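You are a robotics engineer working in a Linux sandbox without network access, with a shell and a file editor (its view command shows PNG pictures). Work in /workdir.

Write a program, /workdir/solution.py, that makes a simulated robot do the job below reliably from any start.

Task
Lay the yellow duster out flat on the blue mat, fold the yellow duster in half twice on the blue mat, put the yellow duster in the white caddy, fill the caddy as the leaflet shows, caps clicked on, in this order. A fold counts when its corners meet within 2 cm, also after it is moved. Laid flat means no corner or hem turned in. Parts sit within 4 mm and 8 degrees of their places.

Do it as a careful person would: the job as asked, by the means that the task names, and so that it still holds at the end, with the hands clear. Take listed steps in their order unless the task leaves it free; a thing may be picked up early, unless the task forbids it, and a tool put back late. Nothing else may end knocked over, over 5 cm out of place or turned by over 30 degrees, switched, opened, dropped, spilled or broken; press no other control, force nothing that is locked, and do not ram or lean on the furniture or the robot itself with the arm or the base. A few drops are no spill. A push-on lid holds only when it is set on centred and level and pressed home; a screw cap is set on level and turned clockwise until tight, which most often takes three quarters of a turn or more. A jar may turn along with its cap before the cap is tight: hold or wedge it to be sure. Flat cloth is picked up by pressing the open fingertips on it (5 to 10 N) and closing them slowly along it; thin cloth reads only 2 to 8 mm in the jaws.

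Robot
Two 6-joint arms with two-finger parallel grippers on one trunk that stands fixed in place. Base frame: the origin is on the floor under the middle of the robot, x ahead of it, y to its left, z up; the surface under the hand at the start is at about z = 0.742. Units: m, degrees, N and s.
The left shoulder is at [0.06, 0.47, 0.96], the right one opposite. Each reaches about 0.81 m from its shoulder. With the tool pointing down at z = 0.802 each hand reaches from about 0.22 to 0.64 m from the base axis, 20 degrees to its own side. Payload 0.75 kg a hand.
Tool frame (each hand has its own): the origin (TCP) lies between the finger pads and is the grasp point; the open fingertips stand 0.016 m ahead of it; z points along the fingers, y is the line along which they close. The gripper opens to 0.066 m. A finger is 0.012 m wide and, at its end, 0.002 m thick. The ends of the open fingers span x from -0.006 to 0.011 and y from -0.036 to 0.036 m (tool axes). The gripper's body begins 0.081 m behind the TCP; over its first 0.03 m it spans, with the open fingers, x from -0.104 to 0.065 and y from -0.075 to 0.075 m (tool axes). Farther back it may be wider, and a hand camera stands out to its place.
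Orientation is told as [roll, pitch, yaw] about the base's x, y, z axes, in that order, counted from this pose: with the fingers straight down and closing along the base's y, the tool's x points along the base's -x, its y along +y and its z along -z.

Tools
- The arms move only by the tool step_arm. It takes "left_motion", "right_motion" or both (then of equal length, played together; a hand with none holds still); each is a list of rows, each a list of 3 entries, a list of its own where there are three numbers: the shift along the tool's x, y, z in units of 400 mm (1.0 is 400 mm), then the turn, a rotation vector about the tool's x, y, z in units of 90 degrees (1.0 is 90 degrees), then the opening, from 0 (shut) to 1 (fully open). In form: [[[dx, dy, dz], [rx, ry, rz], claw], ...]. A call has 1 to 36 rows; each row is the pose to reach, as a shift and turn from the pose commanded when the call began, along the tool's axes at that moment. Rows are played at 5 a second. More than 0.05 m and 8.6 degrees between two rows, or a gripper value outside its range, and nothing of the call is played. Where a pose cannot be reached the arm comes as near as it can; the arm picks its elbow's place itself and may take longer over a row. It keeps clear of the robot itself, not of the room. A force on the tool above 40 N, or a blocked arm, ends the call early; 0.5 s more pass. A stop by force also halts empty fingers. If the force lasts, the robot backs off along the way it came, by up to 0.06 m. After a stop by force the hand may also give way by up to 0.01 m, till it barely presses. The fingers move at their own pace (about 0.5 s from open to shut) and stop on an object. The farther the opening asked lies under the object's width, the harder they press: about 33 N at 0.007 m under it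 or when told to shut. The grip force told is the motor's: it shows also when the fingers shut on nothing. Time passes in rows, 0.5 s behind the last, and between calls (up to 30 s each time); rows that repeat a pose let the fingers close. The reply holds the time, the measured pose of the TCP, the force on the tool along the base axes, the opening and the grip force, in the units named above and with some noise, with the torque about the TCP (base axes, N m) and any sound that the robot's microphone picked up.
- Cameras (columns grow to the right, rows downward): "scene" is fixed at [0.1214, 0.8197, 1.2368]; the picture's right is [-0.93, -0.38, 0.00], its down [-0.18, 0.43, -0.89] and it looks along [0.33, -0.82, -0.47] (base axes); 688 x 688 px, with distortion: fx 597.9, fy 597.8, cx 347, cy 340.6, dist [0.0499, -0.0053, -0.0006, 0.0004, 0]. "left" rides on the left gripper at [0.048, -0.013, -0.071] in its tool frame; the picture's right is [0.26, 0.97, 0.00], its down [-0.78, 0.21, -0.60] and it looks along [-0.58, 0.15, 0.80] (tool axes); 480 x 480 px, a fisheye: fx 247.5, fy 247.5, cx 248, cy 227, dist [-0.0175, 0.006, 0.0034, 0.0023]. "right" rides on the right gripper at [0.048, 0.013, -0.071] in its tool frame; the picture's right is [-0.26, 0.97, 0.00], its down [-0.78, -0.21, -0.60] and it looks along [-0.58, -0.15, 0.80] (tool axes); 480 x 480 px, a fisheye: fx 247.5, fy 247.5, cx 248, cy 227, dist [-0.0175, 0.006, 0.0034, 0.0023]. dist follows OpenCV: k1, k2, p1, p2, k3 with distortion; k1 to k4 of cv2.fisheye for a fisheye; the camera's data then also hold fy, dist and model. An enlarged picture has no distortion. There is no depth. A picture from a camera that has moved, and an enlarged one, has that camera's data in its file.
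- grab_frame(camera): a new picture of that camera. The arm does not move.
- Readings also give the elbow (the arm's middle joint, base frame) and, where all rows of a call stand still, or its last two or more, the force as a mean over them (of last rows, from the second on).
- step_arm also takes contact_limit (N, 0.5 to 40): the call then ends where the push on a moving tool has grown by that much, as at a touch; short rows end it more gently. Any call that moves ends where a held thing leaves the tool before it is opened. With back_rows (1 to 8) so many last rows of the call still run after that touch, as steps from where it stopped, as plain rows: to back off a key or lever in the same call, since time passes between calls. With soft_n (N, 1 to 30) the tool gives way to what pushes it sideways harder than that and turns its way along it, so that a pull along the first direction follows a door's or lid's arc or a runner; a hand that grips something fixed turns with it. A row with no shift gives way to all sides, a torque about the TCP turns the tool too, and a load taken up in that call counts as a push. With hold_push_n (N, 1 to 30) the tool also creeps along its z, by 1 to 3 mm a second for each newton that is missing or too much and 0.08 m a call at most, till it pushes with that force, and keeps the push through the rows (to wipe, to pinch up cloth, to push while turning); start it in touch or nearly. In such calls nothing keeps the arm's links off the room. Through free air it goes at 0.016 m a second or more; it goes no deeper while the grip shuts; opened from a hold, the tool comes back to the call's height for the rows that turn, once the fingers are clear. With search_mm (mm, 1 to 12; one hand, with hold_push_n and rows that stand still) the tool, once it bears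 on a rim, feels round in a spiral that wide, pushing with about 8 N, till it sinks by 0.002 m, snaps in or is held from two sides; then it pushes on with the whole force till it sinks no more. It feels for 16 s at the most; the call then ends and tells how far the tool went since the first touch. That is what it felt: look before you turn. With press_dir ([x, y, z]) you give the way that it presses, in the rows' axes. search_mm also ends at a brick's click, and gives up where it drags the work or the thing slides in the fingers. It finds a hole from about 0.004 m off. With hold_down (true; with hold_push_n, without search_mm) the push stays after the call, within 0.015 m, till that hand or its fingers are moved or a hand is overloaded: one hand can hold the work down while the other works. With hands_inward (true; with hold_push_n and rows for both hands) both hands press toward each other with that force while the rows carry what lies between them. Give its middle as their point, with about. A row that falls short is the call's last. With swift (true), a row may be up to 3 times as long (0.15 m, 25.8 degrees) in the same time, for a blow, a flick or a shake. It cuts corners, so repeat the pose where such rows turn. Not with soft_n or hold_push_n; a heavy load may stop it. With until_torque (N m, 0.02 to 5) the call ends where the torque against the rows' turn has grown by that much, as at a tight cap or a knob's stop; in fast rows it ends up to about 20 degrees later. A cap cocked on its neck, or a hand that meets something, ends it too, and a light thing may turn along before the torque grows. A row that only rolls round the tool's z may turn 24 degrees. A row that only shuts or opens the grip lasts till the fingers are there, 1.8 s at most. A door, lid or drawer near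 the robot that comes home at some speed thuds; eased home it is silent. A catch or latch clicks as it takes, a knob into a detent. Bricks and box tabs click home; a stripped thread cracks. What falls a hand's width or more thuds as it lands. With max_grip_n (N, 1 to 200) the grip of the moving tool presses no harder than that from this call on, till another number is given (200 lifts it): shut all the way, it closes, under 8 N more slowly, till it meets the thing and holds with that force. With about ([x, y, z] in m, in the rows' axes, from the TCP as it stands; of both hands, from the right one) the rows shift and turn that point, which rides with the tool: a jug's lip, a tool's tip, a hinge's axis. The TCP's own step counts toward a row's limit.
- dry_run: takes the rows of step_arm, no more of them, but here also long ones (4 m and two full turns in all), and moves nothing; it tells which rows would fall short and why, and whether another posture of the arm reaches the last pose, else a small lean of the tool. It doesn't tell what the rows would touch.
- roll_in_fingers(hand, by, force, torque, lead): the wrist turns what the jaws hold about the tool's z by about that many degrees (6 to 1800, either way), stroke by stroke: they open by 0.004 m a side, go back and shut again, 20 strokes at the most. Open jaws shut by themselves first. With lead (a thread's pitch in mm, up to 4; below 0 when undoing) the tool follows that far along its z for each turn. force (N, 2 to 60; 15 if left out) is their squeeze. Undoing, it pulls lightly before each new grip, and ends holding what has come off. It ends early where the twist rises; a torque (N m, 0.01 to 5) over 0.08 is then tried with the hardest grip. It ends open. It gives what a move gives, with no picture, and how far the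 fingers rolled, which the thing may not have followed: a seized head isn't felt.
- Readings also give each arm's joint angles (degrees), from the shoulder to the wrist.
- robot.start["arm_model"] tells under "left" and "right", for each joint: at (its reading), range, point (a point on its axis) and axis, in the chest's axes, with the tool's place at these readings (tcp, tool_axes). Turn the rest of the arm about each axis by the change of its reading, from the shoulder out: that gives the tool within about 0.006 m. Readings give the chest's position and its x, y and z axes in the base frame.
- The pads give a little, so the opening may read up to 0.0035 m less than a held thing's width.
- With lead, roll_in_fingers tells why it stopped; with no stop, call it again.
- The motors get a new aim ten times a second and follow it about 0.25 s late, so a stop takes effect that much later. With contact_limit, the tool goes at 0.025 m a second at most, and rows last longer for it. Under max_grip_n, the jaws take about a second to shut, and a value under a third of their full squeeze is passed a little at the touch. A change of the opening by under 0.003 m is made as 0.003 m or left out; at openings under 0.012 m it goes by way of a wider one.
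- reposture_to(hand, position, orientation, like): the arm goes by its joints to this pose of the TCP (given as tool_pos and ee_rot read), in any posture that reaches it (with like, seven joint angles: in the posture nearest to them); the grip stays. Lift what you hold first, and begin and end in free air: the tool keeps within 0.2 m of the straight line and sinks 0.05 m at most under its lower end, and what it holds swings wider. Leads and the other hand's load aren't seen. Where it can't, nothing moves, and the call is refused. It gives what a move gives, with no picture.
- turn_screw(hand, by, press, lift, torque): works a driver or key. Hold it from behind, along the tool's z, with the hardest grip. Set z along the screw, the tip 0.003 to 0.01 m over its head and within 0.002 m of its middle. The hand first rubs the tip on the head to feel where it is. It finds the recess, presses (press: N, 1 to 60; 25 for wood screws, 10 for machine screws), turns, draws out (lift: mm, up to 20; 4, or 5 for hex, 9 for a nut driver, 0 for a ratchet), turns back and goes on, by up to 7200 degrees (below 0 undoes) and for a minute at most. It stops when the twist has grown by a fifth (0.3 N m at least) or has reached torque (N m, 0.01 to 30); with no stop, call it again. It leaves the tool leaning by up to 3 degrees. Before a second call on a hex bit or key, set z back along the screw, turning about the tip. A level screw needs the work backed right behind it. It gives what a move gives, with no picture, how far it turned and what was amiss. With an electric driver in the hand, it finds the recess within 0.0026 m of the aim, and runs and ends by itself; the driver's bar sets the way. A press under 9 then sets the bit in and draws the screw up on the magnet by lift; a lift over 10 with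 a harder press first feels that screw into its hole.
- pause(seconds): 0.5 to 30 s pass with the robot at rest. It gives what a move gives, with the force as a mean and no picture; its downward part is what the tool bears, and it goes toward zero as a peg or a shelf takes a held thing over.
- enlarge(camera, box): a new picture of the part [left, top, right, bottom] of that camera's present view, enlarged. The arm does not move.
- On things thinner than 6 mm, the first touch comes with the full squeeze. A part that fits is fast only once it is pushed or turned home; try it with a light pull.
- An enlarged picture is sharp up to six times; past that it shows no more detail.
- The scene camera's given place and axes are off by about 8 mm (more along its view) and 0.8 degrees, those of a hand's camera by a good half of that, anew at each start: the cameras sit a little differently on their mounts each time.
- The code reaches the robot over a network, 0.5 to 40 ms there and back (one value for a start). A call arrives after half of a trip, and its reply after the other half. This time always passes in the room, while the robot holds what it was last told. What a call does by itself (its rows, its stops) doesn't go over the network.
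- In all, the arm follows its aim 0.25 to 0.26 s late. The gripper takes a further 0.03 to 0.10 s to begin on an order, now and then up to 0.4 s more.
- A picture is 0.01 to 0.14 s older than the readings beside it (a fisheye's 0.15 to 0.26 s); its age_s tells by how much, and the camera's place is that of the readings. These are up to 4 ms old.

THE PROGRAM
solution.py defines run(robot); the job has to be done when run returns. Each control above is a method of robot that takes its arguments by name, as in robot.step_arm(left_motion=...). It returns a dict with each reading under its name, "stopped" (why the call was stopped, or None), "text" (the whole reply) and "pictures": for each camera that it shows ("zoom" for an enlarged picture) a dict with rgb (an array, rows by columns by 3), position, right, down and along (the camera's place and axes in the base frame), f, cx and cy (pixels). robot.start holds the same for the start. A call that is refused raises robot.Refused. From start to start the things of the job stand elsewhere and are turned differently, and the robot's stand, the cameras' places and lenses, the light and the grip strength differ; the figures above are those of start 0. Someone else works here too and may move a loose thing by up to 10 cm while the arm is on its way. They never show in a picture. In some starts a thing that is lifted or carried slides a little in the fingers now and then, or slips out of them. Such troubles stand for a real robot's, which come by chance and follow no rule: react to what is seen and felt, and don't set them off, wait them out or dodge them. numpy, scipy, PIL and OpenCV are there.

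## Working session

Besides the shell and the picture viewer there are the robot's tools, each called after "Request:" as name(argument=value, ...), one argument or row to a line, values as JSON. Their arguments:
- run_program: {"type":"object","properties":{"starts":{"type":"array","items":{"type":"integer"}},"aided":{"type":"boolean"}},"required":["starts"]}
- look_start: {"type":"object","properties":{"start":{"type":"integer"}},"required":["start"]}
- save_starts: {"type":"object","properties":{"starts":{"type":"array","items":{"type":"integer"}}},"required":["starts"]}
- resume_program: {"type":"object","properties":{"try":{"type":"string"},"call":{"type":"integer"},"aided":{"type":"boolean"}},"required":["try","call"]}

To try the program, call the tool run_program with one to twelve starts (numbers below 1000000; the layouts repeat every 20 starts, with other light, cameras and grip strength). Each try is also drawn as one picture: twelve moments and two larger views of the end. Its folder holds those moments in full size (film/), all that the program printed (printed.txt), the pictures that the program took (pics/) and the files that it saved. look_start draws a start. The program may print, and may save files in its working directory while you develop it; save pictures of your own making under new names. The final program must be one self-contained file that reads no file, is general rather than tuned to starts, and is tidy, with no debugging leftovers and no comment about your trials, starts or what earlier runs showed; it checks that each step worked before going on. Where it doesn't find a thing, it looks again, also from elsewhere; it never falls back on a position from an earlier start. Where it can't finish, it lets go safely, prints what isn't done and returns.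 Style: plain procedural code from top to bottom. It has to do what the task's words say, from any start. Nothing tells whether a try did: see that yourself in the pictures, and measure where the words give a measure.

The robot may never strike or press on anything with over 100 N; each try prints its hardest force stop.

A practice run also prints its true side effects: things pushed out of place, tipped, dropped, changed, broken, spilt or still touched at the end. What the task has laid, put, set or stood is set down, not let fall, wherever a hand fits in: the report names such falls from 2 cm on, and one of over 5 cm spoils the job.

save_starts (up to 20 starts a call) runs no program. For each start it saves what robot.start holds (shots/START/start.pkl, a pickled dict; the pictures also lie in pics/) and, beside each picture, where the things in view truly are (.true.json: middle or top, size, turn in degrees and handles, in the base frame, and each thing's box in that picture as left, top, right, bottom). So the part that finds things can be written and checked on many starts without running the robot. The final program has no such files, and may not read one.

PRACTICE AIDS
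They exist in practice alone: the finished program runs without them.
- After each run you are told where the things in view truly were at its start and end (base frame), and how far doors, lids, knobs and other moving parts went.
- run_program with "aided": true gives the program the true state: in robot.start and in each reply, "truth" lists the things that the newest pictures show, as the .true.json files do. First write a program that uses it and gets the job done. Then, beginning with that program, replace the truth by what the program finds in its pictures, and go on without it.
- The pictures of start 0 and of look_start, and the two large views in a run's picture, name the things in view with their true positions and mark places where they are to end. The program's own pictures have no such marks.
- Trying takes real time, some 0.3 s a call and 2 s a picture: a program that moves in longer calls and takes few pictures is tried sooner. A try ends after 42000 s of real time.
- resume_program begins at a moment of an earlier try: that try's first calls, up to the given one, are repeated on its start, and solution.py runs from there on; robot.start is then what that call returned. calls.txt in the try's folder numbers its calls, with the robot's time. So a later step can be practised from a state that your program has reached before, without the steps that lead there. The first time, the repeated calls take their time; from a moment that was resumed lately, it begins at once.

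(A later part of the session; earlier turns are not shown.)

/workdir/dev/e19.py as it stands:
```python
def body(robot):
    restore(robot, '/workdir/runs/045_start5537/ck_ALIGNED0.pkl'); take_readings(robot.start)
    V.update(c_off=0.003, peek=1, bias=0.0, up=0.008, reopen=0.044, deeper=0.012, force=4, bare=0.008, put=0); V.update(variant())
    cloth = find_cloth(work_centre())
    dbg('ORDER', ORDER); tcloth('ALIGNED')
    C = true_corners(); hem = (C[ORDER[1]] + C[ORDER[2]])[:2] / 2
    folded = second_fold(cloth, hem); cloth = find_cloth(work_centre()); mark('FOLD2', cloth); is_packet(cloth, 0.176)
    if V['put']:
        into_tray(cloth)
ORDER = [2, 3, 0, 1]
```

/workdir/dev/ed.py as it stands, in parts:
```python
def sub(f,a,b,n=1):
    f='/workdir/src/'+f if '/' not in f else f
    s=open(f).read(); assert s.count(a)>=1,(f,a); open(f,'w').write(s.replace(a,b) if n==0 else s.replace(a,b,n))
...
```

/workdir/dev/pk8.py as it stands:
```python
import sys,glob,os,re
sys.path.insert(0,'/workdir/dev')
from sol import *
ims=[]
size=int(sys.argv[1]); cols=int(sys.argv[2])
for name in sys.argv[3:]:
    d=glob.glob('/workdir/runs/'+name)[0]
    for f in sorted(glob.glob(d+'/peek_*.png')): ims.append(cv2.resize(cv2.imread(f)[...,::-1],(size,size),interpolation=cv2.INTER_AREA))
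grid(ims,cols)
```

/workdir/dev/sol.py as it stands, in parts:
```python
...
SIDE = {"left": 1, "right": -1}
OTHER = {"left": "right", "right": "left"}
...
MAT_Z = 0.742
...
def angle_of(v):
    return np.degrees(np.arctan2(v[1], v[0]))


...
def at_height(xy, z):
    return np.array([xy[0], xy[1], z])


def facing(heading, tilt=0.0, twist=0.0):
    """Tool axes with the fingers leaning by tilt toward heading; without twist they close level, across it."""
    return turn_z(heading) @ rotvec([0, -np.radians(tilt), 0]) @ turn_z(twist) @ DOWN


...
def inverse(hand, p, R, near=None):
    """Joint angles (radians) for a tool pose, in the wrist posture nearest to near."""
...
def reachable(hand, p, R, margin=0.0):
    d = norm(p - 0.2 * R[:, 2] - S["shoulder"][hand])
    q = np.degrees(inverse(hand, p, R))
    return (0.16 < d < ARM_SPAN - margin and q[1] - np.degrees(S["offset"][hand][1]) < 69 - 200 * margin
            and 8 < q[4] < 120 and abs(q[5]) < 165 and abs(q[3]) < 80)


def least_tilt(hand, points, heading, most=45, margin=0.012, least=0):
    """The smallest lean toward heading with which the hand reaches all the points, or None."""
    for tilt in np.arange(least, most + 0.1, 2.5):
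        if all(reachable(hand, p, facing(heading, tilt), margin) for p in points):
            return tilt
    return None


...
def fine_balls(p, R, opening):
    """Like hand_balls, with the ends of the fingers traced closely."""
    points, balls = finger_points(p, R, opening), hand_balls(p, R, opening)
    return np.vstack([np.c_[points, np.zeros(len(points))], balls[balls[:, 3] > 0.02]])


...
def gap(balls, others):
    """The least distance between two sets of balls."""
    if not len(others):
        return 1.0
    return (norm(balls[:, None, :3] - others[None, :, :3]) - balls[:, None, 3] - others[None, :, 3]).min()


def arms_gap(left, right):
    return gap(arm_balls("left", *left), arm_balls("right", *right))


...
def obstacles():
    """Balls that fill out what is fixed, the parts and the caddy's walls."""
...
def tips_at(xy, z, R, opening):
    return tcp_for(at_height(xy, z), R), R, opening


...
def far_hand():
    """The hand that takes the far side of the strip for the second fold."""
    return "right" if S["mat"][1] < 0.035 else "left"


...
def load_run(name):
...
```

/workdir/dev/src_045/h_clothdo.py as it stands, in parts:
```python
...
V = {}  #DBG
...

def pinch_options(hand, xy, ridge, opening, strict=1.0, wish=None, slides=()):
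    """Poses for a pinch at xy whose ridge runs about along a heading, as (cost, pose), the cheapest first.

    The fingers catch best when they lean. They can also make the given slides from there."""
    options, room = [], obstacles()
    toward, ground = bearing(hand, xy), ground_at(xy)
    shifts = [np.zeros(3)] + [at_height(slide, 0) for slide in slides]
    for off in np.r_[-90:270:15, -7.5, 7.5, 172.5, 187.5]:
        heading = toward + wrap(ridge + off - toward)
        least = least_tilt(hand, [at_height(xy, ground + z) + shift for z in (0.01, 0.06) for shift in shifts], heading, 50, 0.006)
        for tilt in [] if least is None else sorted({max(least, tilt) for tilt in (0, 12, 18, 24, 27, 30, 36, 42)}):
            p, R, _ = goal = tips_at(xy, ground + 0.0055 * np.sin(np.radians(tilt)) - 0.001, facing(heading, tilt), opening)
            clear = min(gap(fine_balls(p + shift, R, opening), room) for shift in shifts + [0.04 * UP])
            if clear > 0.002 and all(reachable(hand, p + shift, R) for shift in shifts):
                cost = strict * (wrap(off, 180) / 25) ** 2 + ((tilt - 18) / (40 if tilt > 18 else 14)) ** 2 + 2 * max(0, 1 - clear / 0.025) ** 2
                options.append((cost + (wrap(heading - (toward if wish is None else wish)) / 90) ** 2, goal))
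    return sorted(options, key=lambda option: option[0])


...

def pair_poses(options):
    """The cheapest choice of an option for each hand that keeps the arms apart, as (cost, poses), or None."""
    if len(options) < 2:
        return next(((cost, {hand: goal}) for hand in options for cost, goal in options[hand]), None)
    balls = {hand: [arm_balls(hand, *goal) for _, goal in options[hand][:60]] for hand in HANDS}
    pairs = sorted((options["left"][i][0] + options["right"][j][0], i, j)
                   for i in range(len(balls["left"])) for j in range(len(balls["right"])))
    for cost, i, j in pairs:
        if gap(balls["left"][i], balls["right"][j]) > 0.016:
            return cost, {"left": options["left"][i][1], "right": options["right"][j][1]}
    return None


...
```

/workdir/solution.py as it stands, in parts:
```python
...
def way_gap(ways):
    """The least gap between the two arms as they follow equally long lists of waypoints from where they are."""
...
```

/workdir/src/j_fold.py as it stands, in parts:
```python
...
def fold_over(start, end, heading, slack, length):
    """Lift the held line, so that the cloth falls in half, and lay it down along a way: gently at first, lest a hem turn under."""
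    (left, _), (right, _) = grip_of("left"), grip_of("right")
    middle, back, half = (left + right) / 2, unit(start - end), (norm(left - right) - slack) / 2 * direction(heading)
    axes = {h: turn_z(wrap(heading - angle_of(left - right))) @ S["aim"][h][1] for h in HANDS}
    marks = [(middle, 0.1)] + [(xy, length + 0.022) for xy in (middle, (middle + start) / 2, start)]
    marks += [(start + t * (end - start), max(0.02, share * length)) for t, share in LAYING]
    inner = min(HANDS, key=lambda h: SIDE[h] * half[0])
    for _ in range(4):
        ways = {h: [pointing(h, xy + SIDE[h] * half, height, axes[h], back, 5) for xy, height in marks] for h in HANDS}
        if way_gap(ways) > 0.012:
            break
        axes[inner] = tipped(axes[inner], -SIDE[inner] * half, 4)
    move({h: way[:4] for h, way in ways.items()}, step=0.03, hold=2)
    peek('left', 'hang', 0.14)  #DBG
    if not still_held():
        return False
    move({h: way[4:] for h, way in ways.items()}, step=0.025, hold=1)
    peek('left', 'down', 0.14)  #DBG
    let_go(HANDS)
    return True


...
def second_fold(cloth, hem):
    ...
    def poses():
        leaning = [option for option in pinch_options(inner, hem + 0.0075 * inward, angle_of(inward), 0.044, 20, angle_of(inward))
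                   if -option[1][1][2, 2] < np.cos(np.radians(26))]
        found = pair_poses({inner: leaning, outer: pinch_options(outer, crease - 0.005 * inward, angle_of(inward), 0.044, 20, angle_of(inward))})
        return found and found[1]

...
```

```bash
cd /workdir; cat > dev/gap1.py <<'E'
import sys,glob,os,re
sys.path.insert(0,'/workdir/dev')
from sol import *
rows=pickle.load(open('dev/f2.pkl','rb')); seen=set()
for c in rows:
    if c['id'] in seen: continue
    seen.add(c['id'])
    load_run(c['id'][:3]+'_start'+c['id'][-4:])
    o=far_hand(); i=OTHER[o]; hem,cr=c['hem'],c['crease']; hd=angle_of(cr-hem)
    def g(xy,head,t): return tips_at(xy,MAT_Z+0.002,facing(head,t),0.044)
    print(c['id'],o,hem.round(3),cr.round(3),'used leans',[round(np.degrees(np.arccos(-c['atR'][k][2,2]))) for k in 'NC'])
    N=hem+[0.0075,0]; C=cr-[0.005,0]
    for ch in (0,SIDE[o]*-7.5,SIDE[o]*-15):
      tc=least_tilt(o,[at_height(C,MAT_Z+z) for z in (.01,.06)],ch,50,0.006)
      for tcc in sorted({tc,max(tc,12)}):
        out=[]
        for nh in (0,SIDE[i]*-7.5):
          for tn in (27,30,33,36,39,42,45):
            gn=g(N,nh,tn); gc=g(C,ch,tcc); P={i:gn,o:gc}
            q=np.degrees(inverse(i,*gn[:2]))
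            out.append('%3.0f%s'%(arms_gap(P['left'],P['right'])*1000,' ' if reachable(i,*gn[:2]) and gap(fine_balls(*gn),obstacles())>0.002 else '!'))
          out.append('|')
        print('   Chead',ch,'Clean',tcc,*out)
E
python3 dev/gap1.py
```

```text
045_5520 right [ 0.299 -0.026] [ 0.46  -0.026] used leans [27, 12]
   Chead 0 Clean 5.0  35   41   48   55   61   67   74  |  34   41   48   55   62   69   76  |
   Chead 0 Clean 12  19   24   30   36   43   51   58  |  18   24   30   37   44   51   59  |
   Chead 7.5 Clean 5.0  36   42   49   56   63   69   75  |  35   42   49   56   64   70   77  |
   Chead 7.5 Clean 12  22   27   33   39   46   53   61  |  21   26   32   39   46   54   62  |
   Chead 15 Clean 5.0  37   43   50   57   64   70   77  |  36   43   50   57   65   72   79  |
   Chead 15 Clean 12  23   30   36   42   49   56   63  |  23   30   36   42   49   57   65  |
045_5521 left [0.363 0.08 ] [0.524 0.088] used leans [36, 18]
   Chead 0 Clean 5.0  33   39   44   49   54   60   66  |  32   38   44   49   55   61   68  |
   Chead 0 Clean 12  18   23   28   35   41   49   56  |  17   23   28   35   42   50   57  |
   Chead -7.5 Clean 5.0  34   40   46   50   55   61   67  |  33   39   46   51   56   63   70  |
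   Chead -7.5 Clean 12  21   26   31   37   44   51   58  |  20   25   31   38   45   52   60  |
   Chead -15 Clean 5.0  35   41   47   52   57   63   69  |  34   40   47   52   58   64   71  |
   Chead -15 Clean 12  24   29   34   40   47   54   61  |  23   29   34   41   48   55   63  |
045_5522 left [0.296 0.081] [0.452 0.071] used leans [28, 12]
   Chead 0 Clean 0.0  40   47   54   62   68   75   82! |  41   48   54   61   68   75   82  |
   Chead 0 Clean 12  17   23   28   34   41   49   56! |  17   22   28   35   42   49   57  |
   Chead -7.5 Clean 0.0  40   47   54   62   69   75   82! |  40   47   54   61   68   75   82  |
   Chead -7.5 Clean 12  17   25   30   36   43   50   58! |  18   24   30   36   43   51   58  |
   Chead -15 Clean 0.0  41   48   55   63   69   76   83! |  41   48   55   62   69   76   83  |
   Chead -15 Clean 12  18   27   32   39   45   52   60! |  18   27   32   39   46   53   61  |
045_5523 right [ 0.359 -0.063] [ 0.516 -0.062] used leans [36, 12]
   Chead 0 Clean 10.0  15   21   26   33   40   46   52  |  15   20   26   33   41   48   54  |
   Chead 0 Clean 12  11   16   22   28   35   42   49  |  11   16   22   28   35   43   51  |
   Chead 7.5 Clean 10.0  18   23   29   35   42   49   55  |  17   22   29   35   43   50   57  |
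   Chead 7.5 Clean 12  14   19   24   31   37   44   52  |  13   19   24   31   38   45   53  |
   Chead 15 Clean 10.0  20   25   31   37   44   52   58  |  19   25   31   38   45   53   60  |
   Chead 15 Clean 12  18   22   28   34   40   47   55  |  17   22   27   34   41   48   56  |
045_5524 right [ 0.32  -0.022] [ 0.478 -0.016] used leans [37, 15]
   Chead 0 Clean 15.0   6   11   16   22   29   36   44  |   5   10   16   23   30   37   45  |
   Chead 7.5 Clean 12.5  14   19   25   31   38   46   53  |  14   19   25   32   39   47   54  |
   Chead 15 Clean 12.5  18   23   28   35   42   49   56  |  17   22   28   35   42   50   58  |
045_5526 right [ 0.319 -0.061] [ 0.478 -0.063] used leans [36, 18]
   Chead 0 Clean 0.0  42   50   56   62   68   74   81  |  42   50   56   62   69   76   83  |
   Chead 0 Clean 12  20   24   30   36   43   50   58  |  19   24   30   36   43   51   59  |
   Chead 7.5 Clean 0.0  43   50   56   61   67   74   81  |  43   50   56   62   68   75   83  |
   Chead 7.5 Clean 12  21   27   32   38   45   52   60  |  21   27   32   39   46   53   61  |
   Chead 15 Clean 0.0  45   51   56   61   67   74   81  |  44   50   56   62   68   75   82  |
   Chead 15 Clean 12  22   30   35   41   48   55   62  |  22   30   35   42   49   56   64  |
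045_5528 right [ 0.303 -0.07 ] [ 0.458 -0.061] used leans [30, 12]
   Chead 0 Clean 0.0  39   47   54   60   66   73   80  |  40   47   54   60   67   74   81  |
   Chead 0 Clean 12  16   21   26   33   39   47   54  |  16   21   26   33   40   47   55  |
   Chead 7.5 Clean 0.0  39   47   54   60   66   72   79  |  40   47   54   60   67   74   81  |
   Chead 7.5 Clean 12  16   23   28   34   41   48   56  |  17   23   28   35   42   49   57  |
   Chead 15 Clean 0.0  40   48   54   60   66   72   79  |  40   48   54   60   66   73   81  |
   Chead 15 Clean 12  17   26   31   37   44   51   58  |  17   25   31   37   44   52   59  |
045_5529 right [ 0.316 -0.025] [ 0.475 -0.026] used leans [37, 18]
   Chead 0 Clean 10.0  21   26   32   39   46   53   61  |  20   26   32   39   46   54   62  |
   Chead 0 Clean 12  16   21   27   33   40   48   55  |  16   21   27   34   41   49   56  |
   Chead 7.5 Clean 10.0  23   28   34   41   48   55   63  |  22   28   34   41   48   56   64  |
   Chead 7.5 Clean 12  19   24   30   36   43   50   58  |  19   24   30   36   44   51   59  |
   Chead 15 Clean 7.5  30   35   42   48   56   63   70  |  29   35   42   49   56   64   72  |
   Chead 15 Clean 12  22   28   33   39   46   53   61  |  22   27   33   40   47   54   62  |
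045_5532 left [0.308 0.088] [0.465 0.085] used leans [27, 12]
   Chead 0 Clean 0.0  41   48   56   63   70   77   83  |  41   48   56   63   69   76   83  |
   Chead 0 Clean 12  19   25   30   36   43   50   58  |  19   24   30   36   43   51   59  |
   Chead -7.5 Clean 0.0  41   49   56   63   70   77   84  |  42   49   56   63   70   77   84  |
   Chead -7.5 Clean 12  19   27   32   38   45   52   60  |  19   26   32   38   45   53   60  |
   Chead -15 Clean 0.0  43   50   57   64   70   77   84  |  43   50   57   64   71   78   85  |
   Chead -15 Clean 12  20   28   35   41   47   54   62  |  20   29   35   41   48   55   63  |
045_5537 right [ 0.312 -0.061] [ 0.471 -0.058] used leans [37, 18]
   Chead 0 Clean 0.0  43   50   55   61   67   74   81  |  43   50   55   61   68   75   82  |
   Chead 0 Clean 12  19   23   29   36   42   50   57  |  18   23   29   36   43   50   58  |
   Chead 7.5 Clean 0.0  43   50   55   61   67   73   80  |  43   49   55   61   68   75   82  |
   Chead 7.5 Clean 12  21   26   31   38   44   52   59  |  20   25   31   38   45   52   60  |
   Chead 15 Clean 0.0  44   50   55   60   67   73   80  |  44   49   55   61   67   74   82  |
   Chead 15 Clean 12  22   29   34   40   47   54   62  |  22   28   34   41   48   55   63  |
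045_5538 left [0.313 0.059] [0.472 0.063] used leans [36, 18]
   Chead 0 Clean 0.0  43   50   57   64   71   77   84  |  43   50   57   64   72   78   85  |
   Chead 0 Clean 12  21   26   32   38   45   52   59  |  21   26   32   38   45   53   60  |
   Chead -7.5 Clean 0.0  44   51   58   65   71   77   84  |  44   51   58   65   72   78   86  |
   Chead -7.5 Clean 12  21   29   34   40   47   54   62  |  21   28   34   41   48   55   63  |
   Chead -15 Clean 0.0  45   53   59   64   70   77   84  |  45   52   59   65   71   78   85  |
   Chead -15 Clean 12  23   31   37   43   50   57   64  |  23   31   37   44   51   58   66  |
045_5550 right [ 0.301 -0.016] [ 0.463 -0.022] used leans [27, 12]
   Chead 0 Clean 7.5  32   38   44   51   58   66   73  |  31   37   44   51   59   67   75  |
   Chead 0 Clean 12  22   27   33   39   46   53   61  |  21   27   33   39   47   54   62  |
   Chead 7.5 Clean 7.5  34   39   46   52   60   67   75  |  33   39   46   53   60   68   76  |
   Chead 7.5 Clean 12  24   30   36   42   49   56   63  |  24   29   36   42   49   57   65  |
   Chead 15 Clean 7.5  36   41   48   54   61   69   77  |  35   41   47   55   62   70   78  |
   Chead 15 Clean 12  26   33   39   45   52   59   66  |  25   33   39   46   53   60   68  |
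```

```bash
cd /workdir; ls runs | cut -c1-3 | uniq -c | tr '\n' ' '; ls dev/*.py | tr '\n' ' '
```

```text
      1 002       4 003       3 004       4 005       6 006       1 007       1 008      12 009      12 010       1 011       1 012       1 013       1 014       1 015       1 016       1 017       1 018       1 019       1 020       1 021       1 022       1 023       1 024       1 025       1 026       6 027       4 028       3 029       4 030       4 031       4 032      12 033       8 034      12 035       1 036       1 037       1 038       1 039      12 040      12 041      12 042      12 043      12 044      12 045       1 046 dev/an1.py dev/an10.py dev/an11.py dev/an12.py dev/an13.py dev/an14.py dev/an15.py dev/an16.py dev/an17.py dev/an2.py dev/an20.py dev/an21.py dev/an3.py dev/an4.py dev/an5.py dev/an6.py dev/an7.py dev/an8.py dev/an9.py dev/c1.py dev/c2.py dev/cam0.py dev/chk1.py dev/chk2.py dev/devtools.py dev/e10.py dev/e11.py dev/e12.py dev/e13.py dev/e14.py dev/e15.py dev/e16.py dev/e17.py dev/e18.py dev/e19.py dev/e2.py dev/e3.py dev/e4.py dev/e5.py dev/e6.py dev/e7.py dev/e8.py dev/e9.py dev/ed.py dev/edgetest.py dev/edgetest2.py dev/flatshow.py dev/gap1.py dev/kin0.py dev/lg.py dev/lib0.py dev/lint.py dev/m1.py dev/m10.py dev/m11.py dev/m14.py dev/m15.py dev/m16.py dev/m17.py dev/m2.py dev/m3.py dev/m4.py dev/m5.py dev/m6.py dev/m7.py dev/m8.py dev/m9.py dev/mock.py dev/nips.py dev/p1.py dev/p2.py dev/p3.py dev/p4.py dev/p5.py dev/p6.py dev/p7.py dev/p8.py dev/pk1.py dev/pk2.py dev/pk3.py dev/pk4.py dev/pk5.py dev/pk6.py dev/pk7.py dev/pk8.py dev/ply0.py dev/ply1.py dev/plyshow.py dev/pm.py dev/sheet_end.py dev/show_tag.py dev/sol.py dev/stat15.py dev/stat15b.py dev/stat16.py dev/stat17.py dev/stat18.py dev/stat19.py dev/stat20.py dev/stat21.py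 dev/stat22.py dev/stat23.py dev/stat24.py dev/stat25.py dev/stat26.py dev/stat27.py dev/stat28.py dev/stat29.py dev/stat30.py dev/stat31.py dev/t1.py dev/t2.py dev/t3.py dev/t4.py dev/t5.py dev/t6.py dev/t7.py dev/t8.py dev/t9.py dev/turned.py dev/zs.py 
```

```bash
cd /workdir; sed -n 120,200p dev/devtools.py; cat dev/stat29.py; python3 dev/stat28.py '04[2-5]_*' > /tmp/f2.txt; python3 dev/stat29.py
```

```text
        ref = np.array(T['white caddy']['top']) + [WELL_ROW, WELLS[name][0], PARTS[name][1] / 2]
    return ((np.array(t['centre']) - ref) * 1000).round(1).tolist(), t.get('tilt')
def peek(hand, tag, half=0.04, scene=True):
    dbg('P', tag, 'w', width(hand), 'f', S['reply'][hand + '_grip_force'], 'F', S['reply'][hand + '_force'], 'miss', (miss(hand) * 1000).round(1).tolist()); tcloth(tag)
    if V.get('peek'):
        p, R = pose(hand); tip = p + R @ TIP
        box = np.array([tip + half * np.array([a, b, c]) for a in (-1, 1) for b in (-1, 1) for c in (-0.5, 0.5)])
        cam = hand if half < 0.06 else 'scene'
        im = cv2.resize(look(cam, box)['rgb'], (400, 400), interpolation=cv2.INTER_AREA)
        cv2.putText(im, '%d %s' % (DEV['n'], tag), (3, 16), 0, 0.55, (255, 255, 255), 1); cv2.imwrite('peek_%04d.png' % DEV['n'], im[..., ::-1])
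def variant():
    f='/workdir/dev/queue.txt'; lines=open(f).read().strip().split('\n')
    open(f,'w').write('\n'.join(lines[1:] or lines)); dbg('VARIANT',lines[0]); return eval(lines[0])
def saved_cloth(path): return pickle.load(open('/workdir/runs/'+path,'rb'))
def mark(tag, cloth=None):
    if 'yellow duster' in DEV.get('truth', {}):
        if tag == 'FLAT':
            C = true_corners(); o = np.argsort(C[:, 0])
            T = sorted(o[:2], key=lambda i: -C[i, 1]); B = sorted(o[2:], key=lambda i: -C[i, 1])
            DEV['round'] = DEV.get('round', -1) + 1
            V.update(round_variant(DEV['round']))
            dbg('ROUND', DEV['round'], round_variant(DEV['round'])); dbg('ORDER', [int(i) for i in (T[1], B[1], B[0], T[0])])
        tcloth(tag)
    if cloth is not None:
        checkpoint('%s%d' % (tag, DEV.get('round', 0)))
        if tag != 'FLAT': snap(cloth, (), tag)
def round_variant(r): return {}
import sys,pickle,numpy as np
rows=pickle.load(open('/workdir/dev/f2.pkl','rb'))
out=[]
for c in rows:
    R=c['atR']['N']; heel=c['at']['N']+R@[5.5,0,0]; R2=c['shutR']['N']; heel2=c['shut']['N']+R2@[5.5,0,0]
    F=c['F']; A=c['A']; mid=(A[1]+A[2])/2; b=c['bare'][-1]; h=heel[0]-c['hem'][0]*1000; h2=heel2[0]-c['hem'][0]*1000
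    lean=np.degrees(np.arccos(-R[2,2])); RC=c['atR']['C']; hc=c['at']['C']+RC@[5.5,0,0]
    sp=max(np.linalg.norm((a-b)[:2]) for a in F for b in F)
    out.append((h-b,'%s %s n%d lean %2.0f yaw %+3.0f bare %2d heel-B %+5.1f %+5.1f heel-T %+5.1f z%+.1f w%4.1f | yN %+5.1f %+5.1f yC %+5.1f %+5.1f xC %+5.1f leanC %2.0f wC %4.1f | %s =%d'%(c['id'],c['outer'][0],c['nips'],lean,np.degrees(np.arctan2(-R[0,1],R[1,1])),b,h,h2,h-b,heel[2]-742,c['w']['N'],heel[1]-mid[1],heel2[1]-mid[1],c['at']['C'][1]-c['crease'][1]*1000,c['at']['C'][1]-mid[1],hc[0]-c['crease'][0]*1000,np.degrees(np.arccos(-RC[2,2])),c['w']['C'],' '.join('%3d,%3d'%tuple((F[i]-F[1])[:2]) for i in(0,2,3)),sp)))
for k,l in sorted(out): print(l)
045_5522 l n1 lean 27 yaw  +2 bare 10 heel-B  +2.9  +2.2 heel-T  -7.1 z+1.6 w 2.3 | yN  -2.6  -2.5 yC  +1.1  +3.9 xC -14.0 leanC 12 wC  8.6 |  10, -1 -16,  4  -1,  8 =26
042_4842 l n1 lean 27 yaw  +1 bare 10 heel-B  +3.0  +3.4 heel-T  -7.0 z+0.7 w 2.4 | yN  +1.2  +2.2 yC  -0.2  +7.9 xC  -9.9 leanC 12 wC  9.0 |  11, -3  -4, -1   5,  1 =15
043_5232 l n1 lean 27 yaw  -1 bare 12 heel-B  +5.2  +6.9 heel-T  -6.8 z-0.5 w 3.9 | yN  -0.4  +2.1 yC  +0.7  +7.5 xC  -9.6 leanC 12 wC  9.0 |   0,-11  12,  9  22,  8 =29
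042_5010 r n1 lean 27 yaw  +2 bare 10 heel-B  +3.3  +2.9 heel-T  -6.7 z-2.2 w 3.8 | yN  +1.8  +1.1 yC  -1.2  +6.0 xC -11.0 leanC 12 wC  8.4 |   9, -4   2,  8  11, 11 =15
045_5520 r n1 lean 31 yaw  +1 bare  9 heel-B  +3.2  +3.1 heel-T  -5.8 z+1.2 w 2.3 | yN  -3.1  -2.9 yC  -1.7  +2.7 xC -10.0 leanC 12 wC  9.0 |   7, -1  -3,  0  18, 11 =23
043_5241 l n2 lean 36 yaw  +7 bare 10 heel-B  +4.5  +7.5 heel-T  -5.5 z-0.9 w 2.4 | yN  -3.4  -5.6 yC  +0.7  +1.8 xC  -6.9 leanC 18 wC 10.1 |  -2,-11  31, 34  36, 35 =59
045_5529 r n1 lean 31 yaw  +0 bare  8 heel-B  +2.6  +3.0 heel-T  -5.4 z+2.0 w 3.2 | yN  -1.4  -0.5 yC  -0.6  +3.8 xC -13.8 leanC 12 wC  8.6 |  32, 10   4,  3   6,-10 =33
042_4800 r n1 lean 31 yaw  +0 bare  9 heel-B  +4.4  +6.3 heel-T  -4.6 z+2.0 w 4.3 | yN  -3.8  -3.5 yC  -2.2  +2.5 xC  -9.1 leanC 12 wC  8.5 |   2, -9  -2,  4   2,  6 =15
042_4926 r n1 lean 37 yaw  +0 bare 10 heel-B  +5.6  +5.7 heel-T  -4.4 z+1.0 w 2.2 | yN  +1.7  -1.7 yC  -2.7  +1.5 xC  -7.4 leanC 18 wC  8.0 |  21, -2  -5,  3   8,  4 =26
045_5524 r n2 lean 37 yaw  +0 bare  7 heel-B  +2.6  +0.4 heel-T  -4.4 z+1.2 w 1.9 | yN  +0.9  -4.5 yC  -0.4  +3.6 xC  -9.4 leanC 15 wC  1.5 |  21,  2  21,  4  39, -1 =39
045_5532 l n1 lean 27 yaw  -1 bare  7 heel-B  +2.6  +2.8 heel-T  -4.4 z+1.1 w 2.6 | yN  -1.0  -0.7 yC  +2.8  +0.5 xC -11.9 leanC 12 wC  8.5 |  12, -2   0,  0  14,  3 =14
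043_5115 r n1 lean 31 yaw  -0 bare 14 heel-B  +9.6 +10.9 heel-T  -4.4 z+0.3 w 2.3 | yN  +0.3  -1.6 yC  -4.6  +4.3 xC  -4.7 leanC 12 wC  7.4 |  28,  3  24,  3  53,  4 =53
045_5523 r n1 lean 37 yaw  -2 bare  7 heel-B  +2.7  +3.2 heel-T  -4.3 z+1.9 w 2.8 | yN  -0.4  -1.3 yC  +0.4  -3.7 xC -11.7 leanC 12 wC  8.6 |   2,  0 -12,  7  -8, -2 =15
044_5342 l n1 lean 27 yaw  -1 bare  7 heel-B  +2.7  +5.0 heel-T  -4.3 z+2.0 w 3.6 | yN  +0.9  +2.3 yC  +1.6  +6.5 xC -10.3 leanC 12 wC  9.9 |   4, -6  -1,  1   5,  4 =10
043_5073 r n1 lean 36 yaw  -1 bare  8 heel-B  +3.8  +5.7 heel-T  -4.2 z+2.4 w 4.2 | yN  -1.9  -3.5 yC  -2.1  +2.8 xC  -9.8 leanC 12 wC  7.3 |   0, -6   3,  7   9,  6 =15
045_5529 r n2 lean 37 yaw  -0 bare  6 heel-B  +1.8  +0.7 heel-T  -4.2 z+1.1 w 1.6 | yN  -0.2  -2.1 yC  -4.9  -7.5 xC  -6.8 leanC 18 wC  8.6 |  13, 17  -3, 15  -7,  5 =23
045_5529 r n1 lean 36 yaw  +1 bare 10 heel-B  +5.9  +6.0 heel-T  -4.1 z+2.2 w 2.3 | yN  +2.3  +2.2 yC  +0.0  +4.2 xC -14.6 leanC 18 wC  7.9 |  33, 16 -12,  6   3, -7 =46
043_5094 r n1 lean 27 yaw  -1 bare  8 heel-B  +4.0  +6.2 heel-T  -4.0 z+0.2 w 3.3 | yN  +2.4  -1.0 yC  +0.3  +5.2 xC  -9.1 leanC 12 wC  8.9 |   6, -7  -4,  3   3,  3 =14
045_5520 r n1 lean 27 yaw  +1 bare  8 heel-B  +4.0  +3.6 heel-T  -4.0 z+1.0 w 2.3 | yN  +1.4  +1.7 yC  -2.1  -2.6 xC -12.5 leanC 12 wC  9.0 |  10,  1  -2, 12  14, 14 =19
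045_5537 r n1 lean 37 yaw  -1 bare  7 heel-B  +3.0  +3.2 heel-T  -4.0 z+1.1 w 2.4 | yN  -2.3  -1.8 yC  +0.3  +2.8 xC -12.8 leanC 18 wC  8.0 |  13, -1  11,  2   4,-16 =19
042_4989 r n1 lean 36 yaw  -0 bare  9 heel-B  +5.2  +5.4 heel-T  -3.8 z+0.8 w 2.4 | yN  -2.1  -3.9 yC  -0.9  +3.4 xC  -8.9 leanC 18 wC  8.4 |   5,  2  31,  5  37, -6 =37
042_4863 r n1 lean 37 yaw  -1 bare 12 heel-B  +8.2 +11.2 heel-T  -3.8 z+2.0 w 2.3 | yN  -0.9  -5.6 yC  +0.5  +8.2 xC -10.5 leanC 12 wC  2.1 |   7, -3  17,  3  37,  3 =37
044_5281 l n1 lean 30 yaw  +7 bare  9 heel-B  +5.2  +9.5 heel-T  -3.8 z-0.9 w 2.2 | yN  -1.8  -4.3 yC  +0.5  +3.8 xC -10.6 leanC 12 wC  9.7 | -112, 45 -38, 86 -106, 61 =122
044_5497 r n1 lean 36 yaw  +1 bare  9 heel-B  +5.5  +8.2 heel-T  -3.5 z+2.0 w 4.7 | yN  +0.2  -0.3 yC  -0.8  +1.7 xC -10.8 leanC 18 wC  8.6 |   3, -7   2,  5   6,  8 =15
044_5380 r n1 lean 28 yaw  +2 bare  7 heel-B  +3.5  +5.8 heel-T  -3.5 z+1.7 w 3.0 | yN  -0.3  -1.6 yC  -2.1  +3.4 xC  -8.1 leanC 12 wC  9.2 |   5, -5   0,  5 -11, -9 =17
045_5532 l n1 lean 28 yaw  -1 bare  8 heel-B  +4.5  +4.5 heel-T  -3.5 z+1.1 w 2.2 | yN  +0.1  +0.5 yC  +1.4  +0.3 xC -13.0 leanC 12 wC  7.8 |  12,  1   2,  2   4,  0 =12
044_5404 r n1 lean 30 yaw  +2 bare  6 heel-B  +2.5  +4.1 heel-T  -3.5 z+2.3 w 2.6 | yN  +0.5  -3.7 yC  -1.7  +8.8 xC  -9.4 leanC 12 wC  8.2 |  -4,-10  -3,  4   5,  0 =14
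042_5031 r n2 lean 31 yaw  -1 bare 10 heel-B  +6.6  +6.6 heel-T  -3.4 z+0.9 w 2.0 | yN  +2.8  +2.5 yC  -0.4  +4.6 xC  -8.8 leanC 12 wC 16.7 |  38, 14  21, 10  21,  1 =40
044_5426 r n1 lean 37 yaw  +1 bare  7 heel-B  +3.7  +5.5 heel-T  -3.3 z+3.1 w 3.4 | yN  -0.4  -4.6 yC  +0.0  +3.5 xC -10.6 leanC 18 wC  8.0 |   6, -5  -3,  4   3,  4 =12
043_5182 l n1 lean 27 yaw  +2 bare  7 heel-B  +3.8  +5.4 heel-T  -3.2 z+1.1 w 2.7 | yN  -0.8  +2.4 yC  +2.8 +16.2 xC -10.5 leanC 12 wC  8.1 |   2, -2  13,  5   4,-23 =29
045_5522 l n1 lean 28 yaw  +2 bare  6 heel-B  +2.9  +2.8 heel-T  -3.1 z+1.7 w 3.1 | yN  +0.3  -0.1 yC  +1.6  +3.1 xC -12.8 leanC 12 wC  8.2 |   9, -7 -10, 14 -16,  3 =28
045_5537 r n1 lean 36 yaw  +0 bare  8 heel-B  +4.9  +5.2 heel-T  -3.1 z+1.3 w 2.4 | yN  +0.5  +0.8 yC  -2.3  +1.5 xC -13.3 leanC 18 wC  7.0 |  14,  1 -11,  0  -5, -4 =25
044_5452 l n1 lean 27 yaw  -1 bare  7 heel-B  +3.9  +4.3 heel-T  -3.1 z-1.2 w 2.9 | yN  -0.3  +1.7 yC  +0.7  +1.7 xC -11.0 leanC 12 wC  7.5 |  55, -3  -2,  8  -1, -3 =58
044_5368 r n1 lean 27 yaw  -1 bare  7 heel-B  +3.9  +4.9 heel-T  -3.1 z+0.2 w 2.6 | yN  +1.1  -1.6 yC  +0.0  +1.6 xC -10.6 leanC 12 wC  8.4 |   2,-10   0,  5   5,  4 =15
045_5526 r n2 lean 36 yaw  -2 bare  7 heel-B  +4.0  +7.6 heel-T  -3.0 z+1.4 w 2.9 | yN  +0.4  +3.6 yC  +1.1  -1.1 xC -10.5 leanC 18 wC  7.4 |   4,-12 -38,-30 -34,-38 =50
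044_5509 r n2 lean 31 yaw  +1 bare  8 heel-B  +5.1  +6.4 heel-T  -2.9 z+2.5 w 2.8 | yN  -2.5  -2.0 yC  -1.7  +5.8 xC  -9.8 leanC 12 wC  2.5 |  21, -2  19,  2  32,  2 =32
045_5523 r n1 lean 36 yaw  -1 bare  6 heel-B  +3.2  +3.4 heel-T  -2.8 z+1.9 w 2.8 | yN  -0.1  +1.3 yC  -1.1  -0.1 xC -11.8 leanC 12 wC  8.4 |  14,  7 -10,  9 -17,-10 =35
045_5522 l n1 lean 28 yaw  -3 bare  7 heel-B  +4.4  +4.3 heel-T  -2.6 z+1.8 w 2.7 | yN  +1.9  +0.2 yC  +2.6  -5.5 xC -13.3 leanC 12 wC  8.6 |  18, -2   2, 13   4,  8 =21
045_5537 r n1 lean 27 yaw  -5 bare  7 heel-B  +4.8  +4.2 heel-T  -2.2 z+1.3 w 2.4 | yN  -0.1  +0.2 yC  -0.9 -10.6 xC -13.4 leanC 12 wC  8.8 |  50, 23  -1,  0  -5,-28 =75
043_5179 r n1 lean 30 yaw  +1 bare  7 heel-B  +4.8  +5.4 heel-T  -2.2 z+0.3 w 2.4 | yN  -1.0  -1.6 yC  -1.8  +4.9 xC  -9.4 leanC 12 wC  8.8 |   8,  3  -6,  4   8, 11 =15
044_5342 l n1 lean 30 yaw  -1 bare  8 heel-B  +5.9  +6.6 heel-T  -2.1 z+2.1 w 3.3 | yN  +1.6  +4.9 yC  +1.9  +6.1 xC -10.0 leanC 12 wC  9.9 |   9, -7   4,  8   8,  6 =15
045_5528 r n1 lean 30 yaw  +0 bare  6 heel-B  +3.9  +3.6 heel-T  -2.1 z+1.3 w 7.6 | yN  -4.7  -3.7 yC  -1.8  +2.7 xC -12.8 leanC 12 wC  8.9 |  21,  4  35, 31  22, 23 =46
044_5338 l n1 lean 28 yaw  +0 bare  8 heel-B  +6.2  +6.3 heel-T  -1.8 z-2.5 w 3.8 | yN  -0.8  -0.0 yC  +0.9  +3.2 xC  -9.8 leanC 12 wC  8.6 |  15, -9 -12, 12  -4, 12 =34
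045_5538 l n1 lean 36 yaw  +0 bare  7 heel-B  +5.3  +6.9 heel-T  -1.7 z-1.7 w 1.9 | yN  -1.6  -4.0 yC  +0.7  +5.0 xC -12.0 leanC 18 wC  4.6 | -151, 67 -33, 78 -144, 69 =165
042_4968 r n1 lean 27 yaw  -1 bare  7 heel-B  +5.4  +6.5 heel-T  -1.6 z+1.0 w 2.4 | yN  +0.1  -1.8 yC  -1.7  -1.6 xC -10.2 leanC 12 wC  9.2 |  13,  3   0,  1   8,  2 =13
044_5509 r n1 lean 30 yaw  -1 bare  7 heel-B  +5.9  +7.3 heel-T  -1.1 z+1.9 w 3.9 | yN  -0.6  -2.0 yC  -0.6  +3.5 xC  -9.8 leanC 12 wC 11.8 |  13, -9   1,  4   7,  0 =17
045_5550 r n2 lean 27 yaw  -1 bare  8 heel-B  +7.1  +8.2 heel-T  -0.9 z-0.8 w10.5 | yN  +1.8  +0.7 yC  +2.2  -4.2 xC -11.9 leanC 12 wC  8.6 | -68,-15   6, 33 -81,-32 =108
044_5303 r n1 lean 36 yaw  -0 bare  5 heel-B  +4.1  +5.6 heel-T  -0.9 z+1.2 w 2.5 | yN  +2.8  -1.2 yC  -0.1  +2.2 xC  -9.6 leanC 12 wC  9.1 |   0, -4   1,  3  13,  9 =18
044_5474 r n1 lean 27 yaw  -0 bare  6 heel-B  +5.5  +6.0 heel-T  -0.5 z+1.2 w 3.5 | yN  +1.0  -1.6 yC  -1.4  +1.2 xC -10.4 leanC 12 wC  9.5 |   2, -8   3,  7   8,  6 =15
044_5452 l n1 lean 27 yaw  +1 bare  6 heel-B  +5.6  +7.1 heel-T  -0.4 z-1.2 w 2.6 | yN  -3.6  -1.6 yC  +0.6  +1.9 xC -10.7 leanC 12 wC 10.3 |  18,  3 -14, -1  -7, -7 =32
044_5338 l n1 lean 27 yaw  +1 bare  6 heel-B  +5.8  +7.3 heel-T  -0.2 z-2.4 w 2.8 | yN  -0.5  -1.5 yC  +0.3  +4.2 xC  -9.4 leanC 12 wC  9.0 |   8,  0  22,  4  34,  6 =34
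044_5426 r n2 lean 31 yaw  +0 bare  7 heel-B  +7.2  +7.0 heel-T  +0.2 z+2.9 w 2.9 | yN  +0.9  -1.6 yC  +3.1  +7.6 xC  -9.7 leanC 12 wC  8.8 |  -9,-18  -4,  4  -9, -9 =22
044_5497 r n1 lean 36 yaw  +0 bare  8 heel-B  +8.3 +10.9 heel-T  +0.3 z+2.1 w 4.3 | yN  -0.6  -3.6 yC  -1.0  +2.9 xC  -9.7 leanC 18 wC  8.3 |   2, 29  26, -9  67, -5 =73
044_5303 r n1 lean 36 yaw  +2 bare  6 heel-B  +6.4  +9.3 heel-T  +0.4 z+1.5 w 2.7 | yN  +3.1  -1.2 yC  +0.3  +9.3 xC -10.3 leanC 12 wC  8.7 |  -1,-20   3, -1  14,  0 =25
045_5521 l n1 lean 36 yaw  +2 bare  7 heel-B  +7.4  +7.4 heel-T  +0.4 z-1.4 w 3.4 | yN  -4.5  -5.6 yC  -2.1  +5.6 xC -11.0 leanC 18 wC  7.7 |   2, -8  10,  5  17,  5 =19
044_5380 r n1 lean 31 yaw  -0 bare  7 heel-B  +8.4  +9.3 heel-T  +1.4 z+2.7 w 2.2 | yN  -2.2  -3.8 yC  -1.4  -2.7 xC  -9.1 leanC 12 wC  9.2 | -99, 18 -12, 47 -106, 18 =107
045_5538 l n2 lean 28 yaw  +5 bare  4 heel-B  +5.6 +13.5 heel-T  +1.6 z-2.5 w 2.4 | yN  -2.7  -8.8 yC  -2.6  -1.2 xC -10.5 leanC 13 wC  4.9 |  65,-17  -3,  5 -26,-31 =92
```

```bash
cd /workdir; PYTHONPATH=dev python3 - <<'E'
from ed import *
sub('h_clothdo.py','''def pair_poses(options):
    """The cheapest choice of an option for each hand that keeps the arms apart, as (cost, poses), or None."""''','''def pair_poses(options, apart=0.016):
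    """The cheapest choice of an option for each hand that keeps the arms apart, as (cost, poses), or None."""''')
sub('h_clothdo.py','balls["right"][j]) > 0.016:','balls["right"][j]) > apart:')
sub('h_clothdo.py','''def pinch_options(hand, xy, ridge, opening, strict=1.0, wish=None, slides=()):''','''def pinch_options(hand, xy, ridge, opening, strict=1.0, wish=None, slides=(), tilts=(0, 12, 18, 24, 30, 36, 42)):''')
sub('h_clothdo.py','for tilt in (0, 12, 18, 24, 27, 30, 36, 42)})','for tilt in tilts})')
sub('j_fold.py','''        leaning = [option for option in pinch_options(inner, hem + 0.0075 * inward, angle_of(inward), 0.044, 20, angle_of(inward))
                   if -option[1][1][2, 2] < np.cos(np.radians(26))]
        found = pair_poses({inner: leaning, outer: pinch_options(outer, crease - 0.005 * inward, angle_of(inward), 0.044, 20, angle_of(inward))})
''','''        ridge = angle_of(inward)
        found = pair_poses({inner: pinch_options(inner, hem + 0.0075 * inward, ridge, 0.044, 20, ridge, tilts=range(V['lean'], 46, 3)),
                            outer: pinch_options(outer, crease - 0.005 * inward, ridge, 0.044, 20, ridge, tilts=[V['c_lean']])}, 0.04)
''')
sub('j_fold.py','if way_gap(ways) > 0.012:','if way_gap(ways) > 0.032:')
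E
sed -i 's/V.update(c_off=0.003, peek=1,/V.update(lean=27, c_lean=4, c_off=0.003, peek=1,/' dev/e19.py
cat > dev/queue.txt <<'E'
dict()
dict(reopen=0.028,force=2)
dict(deeper=0,bias=0.0015)
E
python3 build.py dev/e19.py; python3 dev/lint.py solution.py
```

```text
(no output)
```

Request:
resume_program(
  try="045_start5537",
  call=155,
  aided=true,
)

```text
start 5537: the program ran to its end; ended at 272 s after 39 calls; force stops 0; side effects: none; picture: runs/047_start5537/film.png
truly, at the start (base frame, m): yellow duster middle [0.367, 0.277, 0.766], its own corners [[0.42, 0.317, 0.741], [0.465, 0.242, 0.741], [0.327, 0.285, 0.802], [0.314, 0.368, 0.741]], 20% lying open; blue mat top [0.516, -0.04, 0.742], turned -90.0 degrees; white caddy top [0.469, -0.375, 0.745], turned -90.0 degrees; screen mist bottle middle [0.608, 0.233, 0.79], turned -59.0 degrees; swab tube middle [0.736, 0.234, 0.781], turned -174.0 degrees; lens brush middle [0.691, 0.311, 0.783], turned 100.0 degrees; air blower middle [0.528, 0.382, 0.797], turned 180.0 degrees; bottle cap middle [0.498, 0.298, 0.755], turned -40.0 degrees; tube cap middle [0.668, 0.263, 0.747], turned 102.0 degrees
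truly, at the end (base frame, m): yellow duster middle [0.428, -0.017, 0.755], its own corners [[0.436, 0.086, 0.758], [0.317, 0.029, 0.748], [0.318, 0.037, 0.743], [0.423, 0.01, 0.743]], 31% lying open; blue mat top [0.516, -0.04, 0.742], turned -90.0 degrees; white caddy top [0.469, -0.375, 0.745], turned -90.0 degrees; screen mist bottle middle [0.608, 0.233, 0.79], turned -59.0 degrees; swab tube middle [0.736, 0.234, 0.781], turned -174.0 degrees; lens brush middle [0.691, 0.311, 0.783], turned 100.0 degrees; air blower middle [0.528, 0.382, 0.797], turned 180.0 degrees; bottle cap middle [0.498, 0.298, 0.755], turned -40.0 degrees; tube cap middle [0.668, 0.263, 0.747], turned 102.0 degrees
```

```bash
cd /workdir; cut -c1-230 runs/047_start5537/dbg.txt; ls runs/047_start5537; python3 dev/pk8.py 330 4 '047_*'
```

```text
[155 228s] VARIANT dict()
[158 229s] ORDER [2, 3, 0, 1]
[158 229s] T ALIGNED 0.5 [7, 317, 9, 317, 324, 310] [[318, 98, 4], [319, 91, 4], [322, -226, 5], [318, -219, 1]]
[160 233s] hem [ 0.3115 -0.0601] [ 0.4721 -0.0567] bare 7
[165 239s] heel 2.2 wish 3.7 z 0.6
[169 245s] nip ('l', 30, 0, 0.0, 14.4, [2.0, 8.0, -8.0]) ('r', 4, 0, 0.0095, 16.9, [-2.0, -4.0, -9.0])
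[170 245s] STOP stopped in row 3 (left hand): the held thing left the tool; the commanded pose is now the measured one
[170 247s] P first w 0.0 f 14.7 F [-1.9, 4.4, 0.0] miss [0.0, 0.0, 0.0]
[170 247s] T first 0.46 [11, 307, 15, 314, 316, 305] [[323, 97, 3], [330, 88, 4], [332, -219, 7], [318, -217, 1]]
[172 248s] P opened w 0.0437 f 0.0 F [1.0, -0.2, 0.2] miss [-0.8, 0.2, -0.4]
[172 248s] T opened 0.46 [11, 306, 16, 314, 315, 305] [[323, 97, 3], [330, 88, 4], [333, -218, 7], [318, -217, 1]]
[176 251s] P again w 0.0437 f 0.1 F [-3.9, 5.1, 9.9] miss [-1.6, 2.4, -7.3]
[176 251s] T again 0.47 [11, 306, 16, 314, 315, 305] [[323, 97, 3], [330, 88, 4], [333, -218, 7], [318, -217, 1]]
[178 253s] nip ('l', 30, 0, 0.0098, 15.4, [-4.0, 3.0, -7.0])
[179 254s] nip ('l', 30, 0, 0.0098, 16.0, [-4.0, 3.0, -7.0]) ('r', 4, 0, 0.0084, 17.0, [-0.0, -1.0, -0.0])
[180 255s] P lifted w 0.0095 f 16.1 F [4.0, -10.2, -4.0] miss [-1.9, -1.3, 3.0]
[180 255s] T lifted 0.47 [31, 264, 18, 311, 294, 281] [[323, 97, 3], [315, 67, 3], [320, -197, 7], [320, -214, 1]]
[182 260s] P hang w 0.0098 f 16.1 F [4.2, -6.6, -0.5] miss [-0.5, -0.2, 0.8]
[182 260s] T hang 0.17 [126, 38, 142, 50, 109, 166] [[409, 58, 1], [309, 131, 26], [307, 94, 18], [419, 9, 1]]
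[184 263s] P down w 0.0095 f 16.1 F [-3.9, 13.4, 2.5] miss [0.2, -1.9, 3.6]
[184 263s] T down 0.29 [132, 9, 108, 77, 128, 108] [[432, 83, 20], [313, 28, 5], [314, 36, 1], [419, 9, 1]]
[194 272s] T FOLD2 0.31 [132, 9, 108, 79, 129, 108] [[432, 85, 16], [313, 28, 6], [314, 36, 1], [419, 9, 1]]
[194 272s] CHECKPOINT FOLD20 194
[194 272s] wall 374
calls.txt
ck_FOLD20.pkl
cloth_0158.pkl
cloth_0194.pkl
dbg.txt
film
film.png
log.pkl
peek_0171.png
peek_0173.png
peek_0177.png
peek_0181.png
peek_0183.png
peek_0185.png
pics
printed.txt
snap_0158.png
snap_0194.png
solution.py
```

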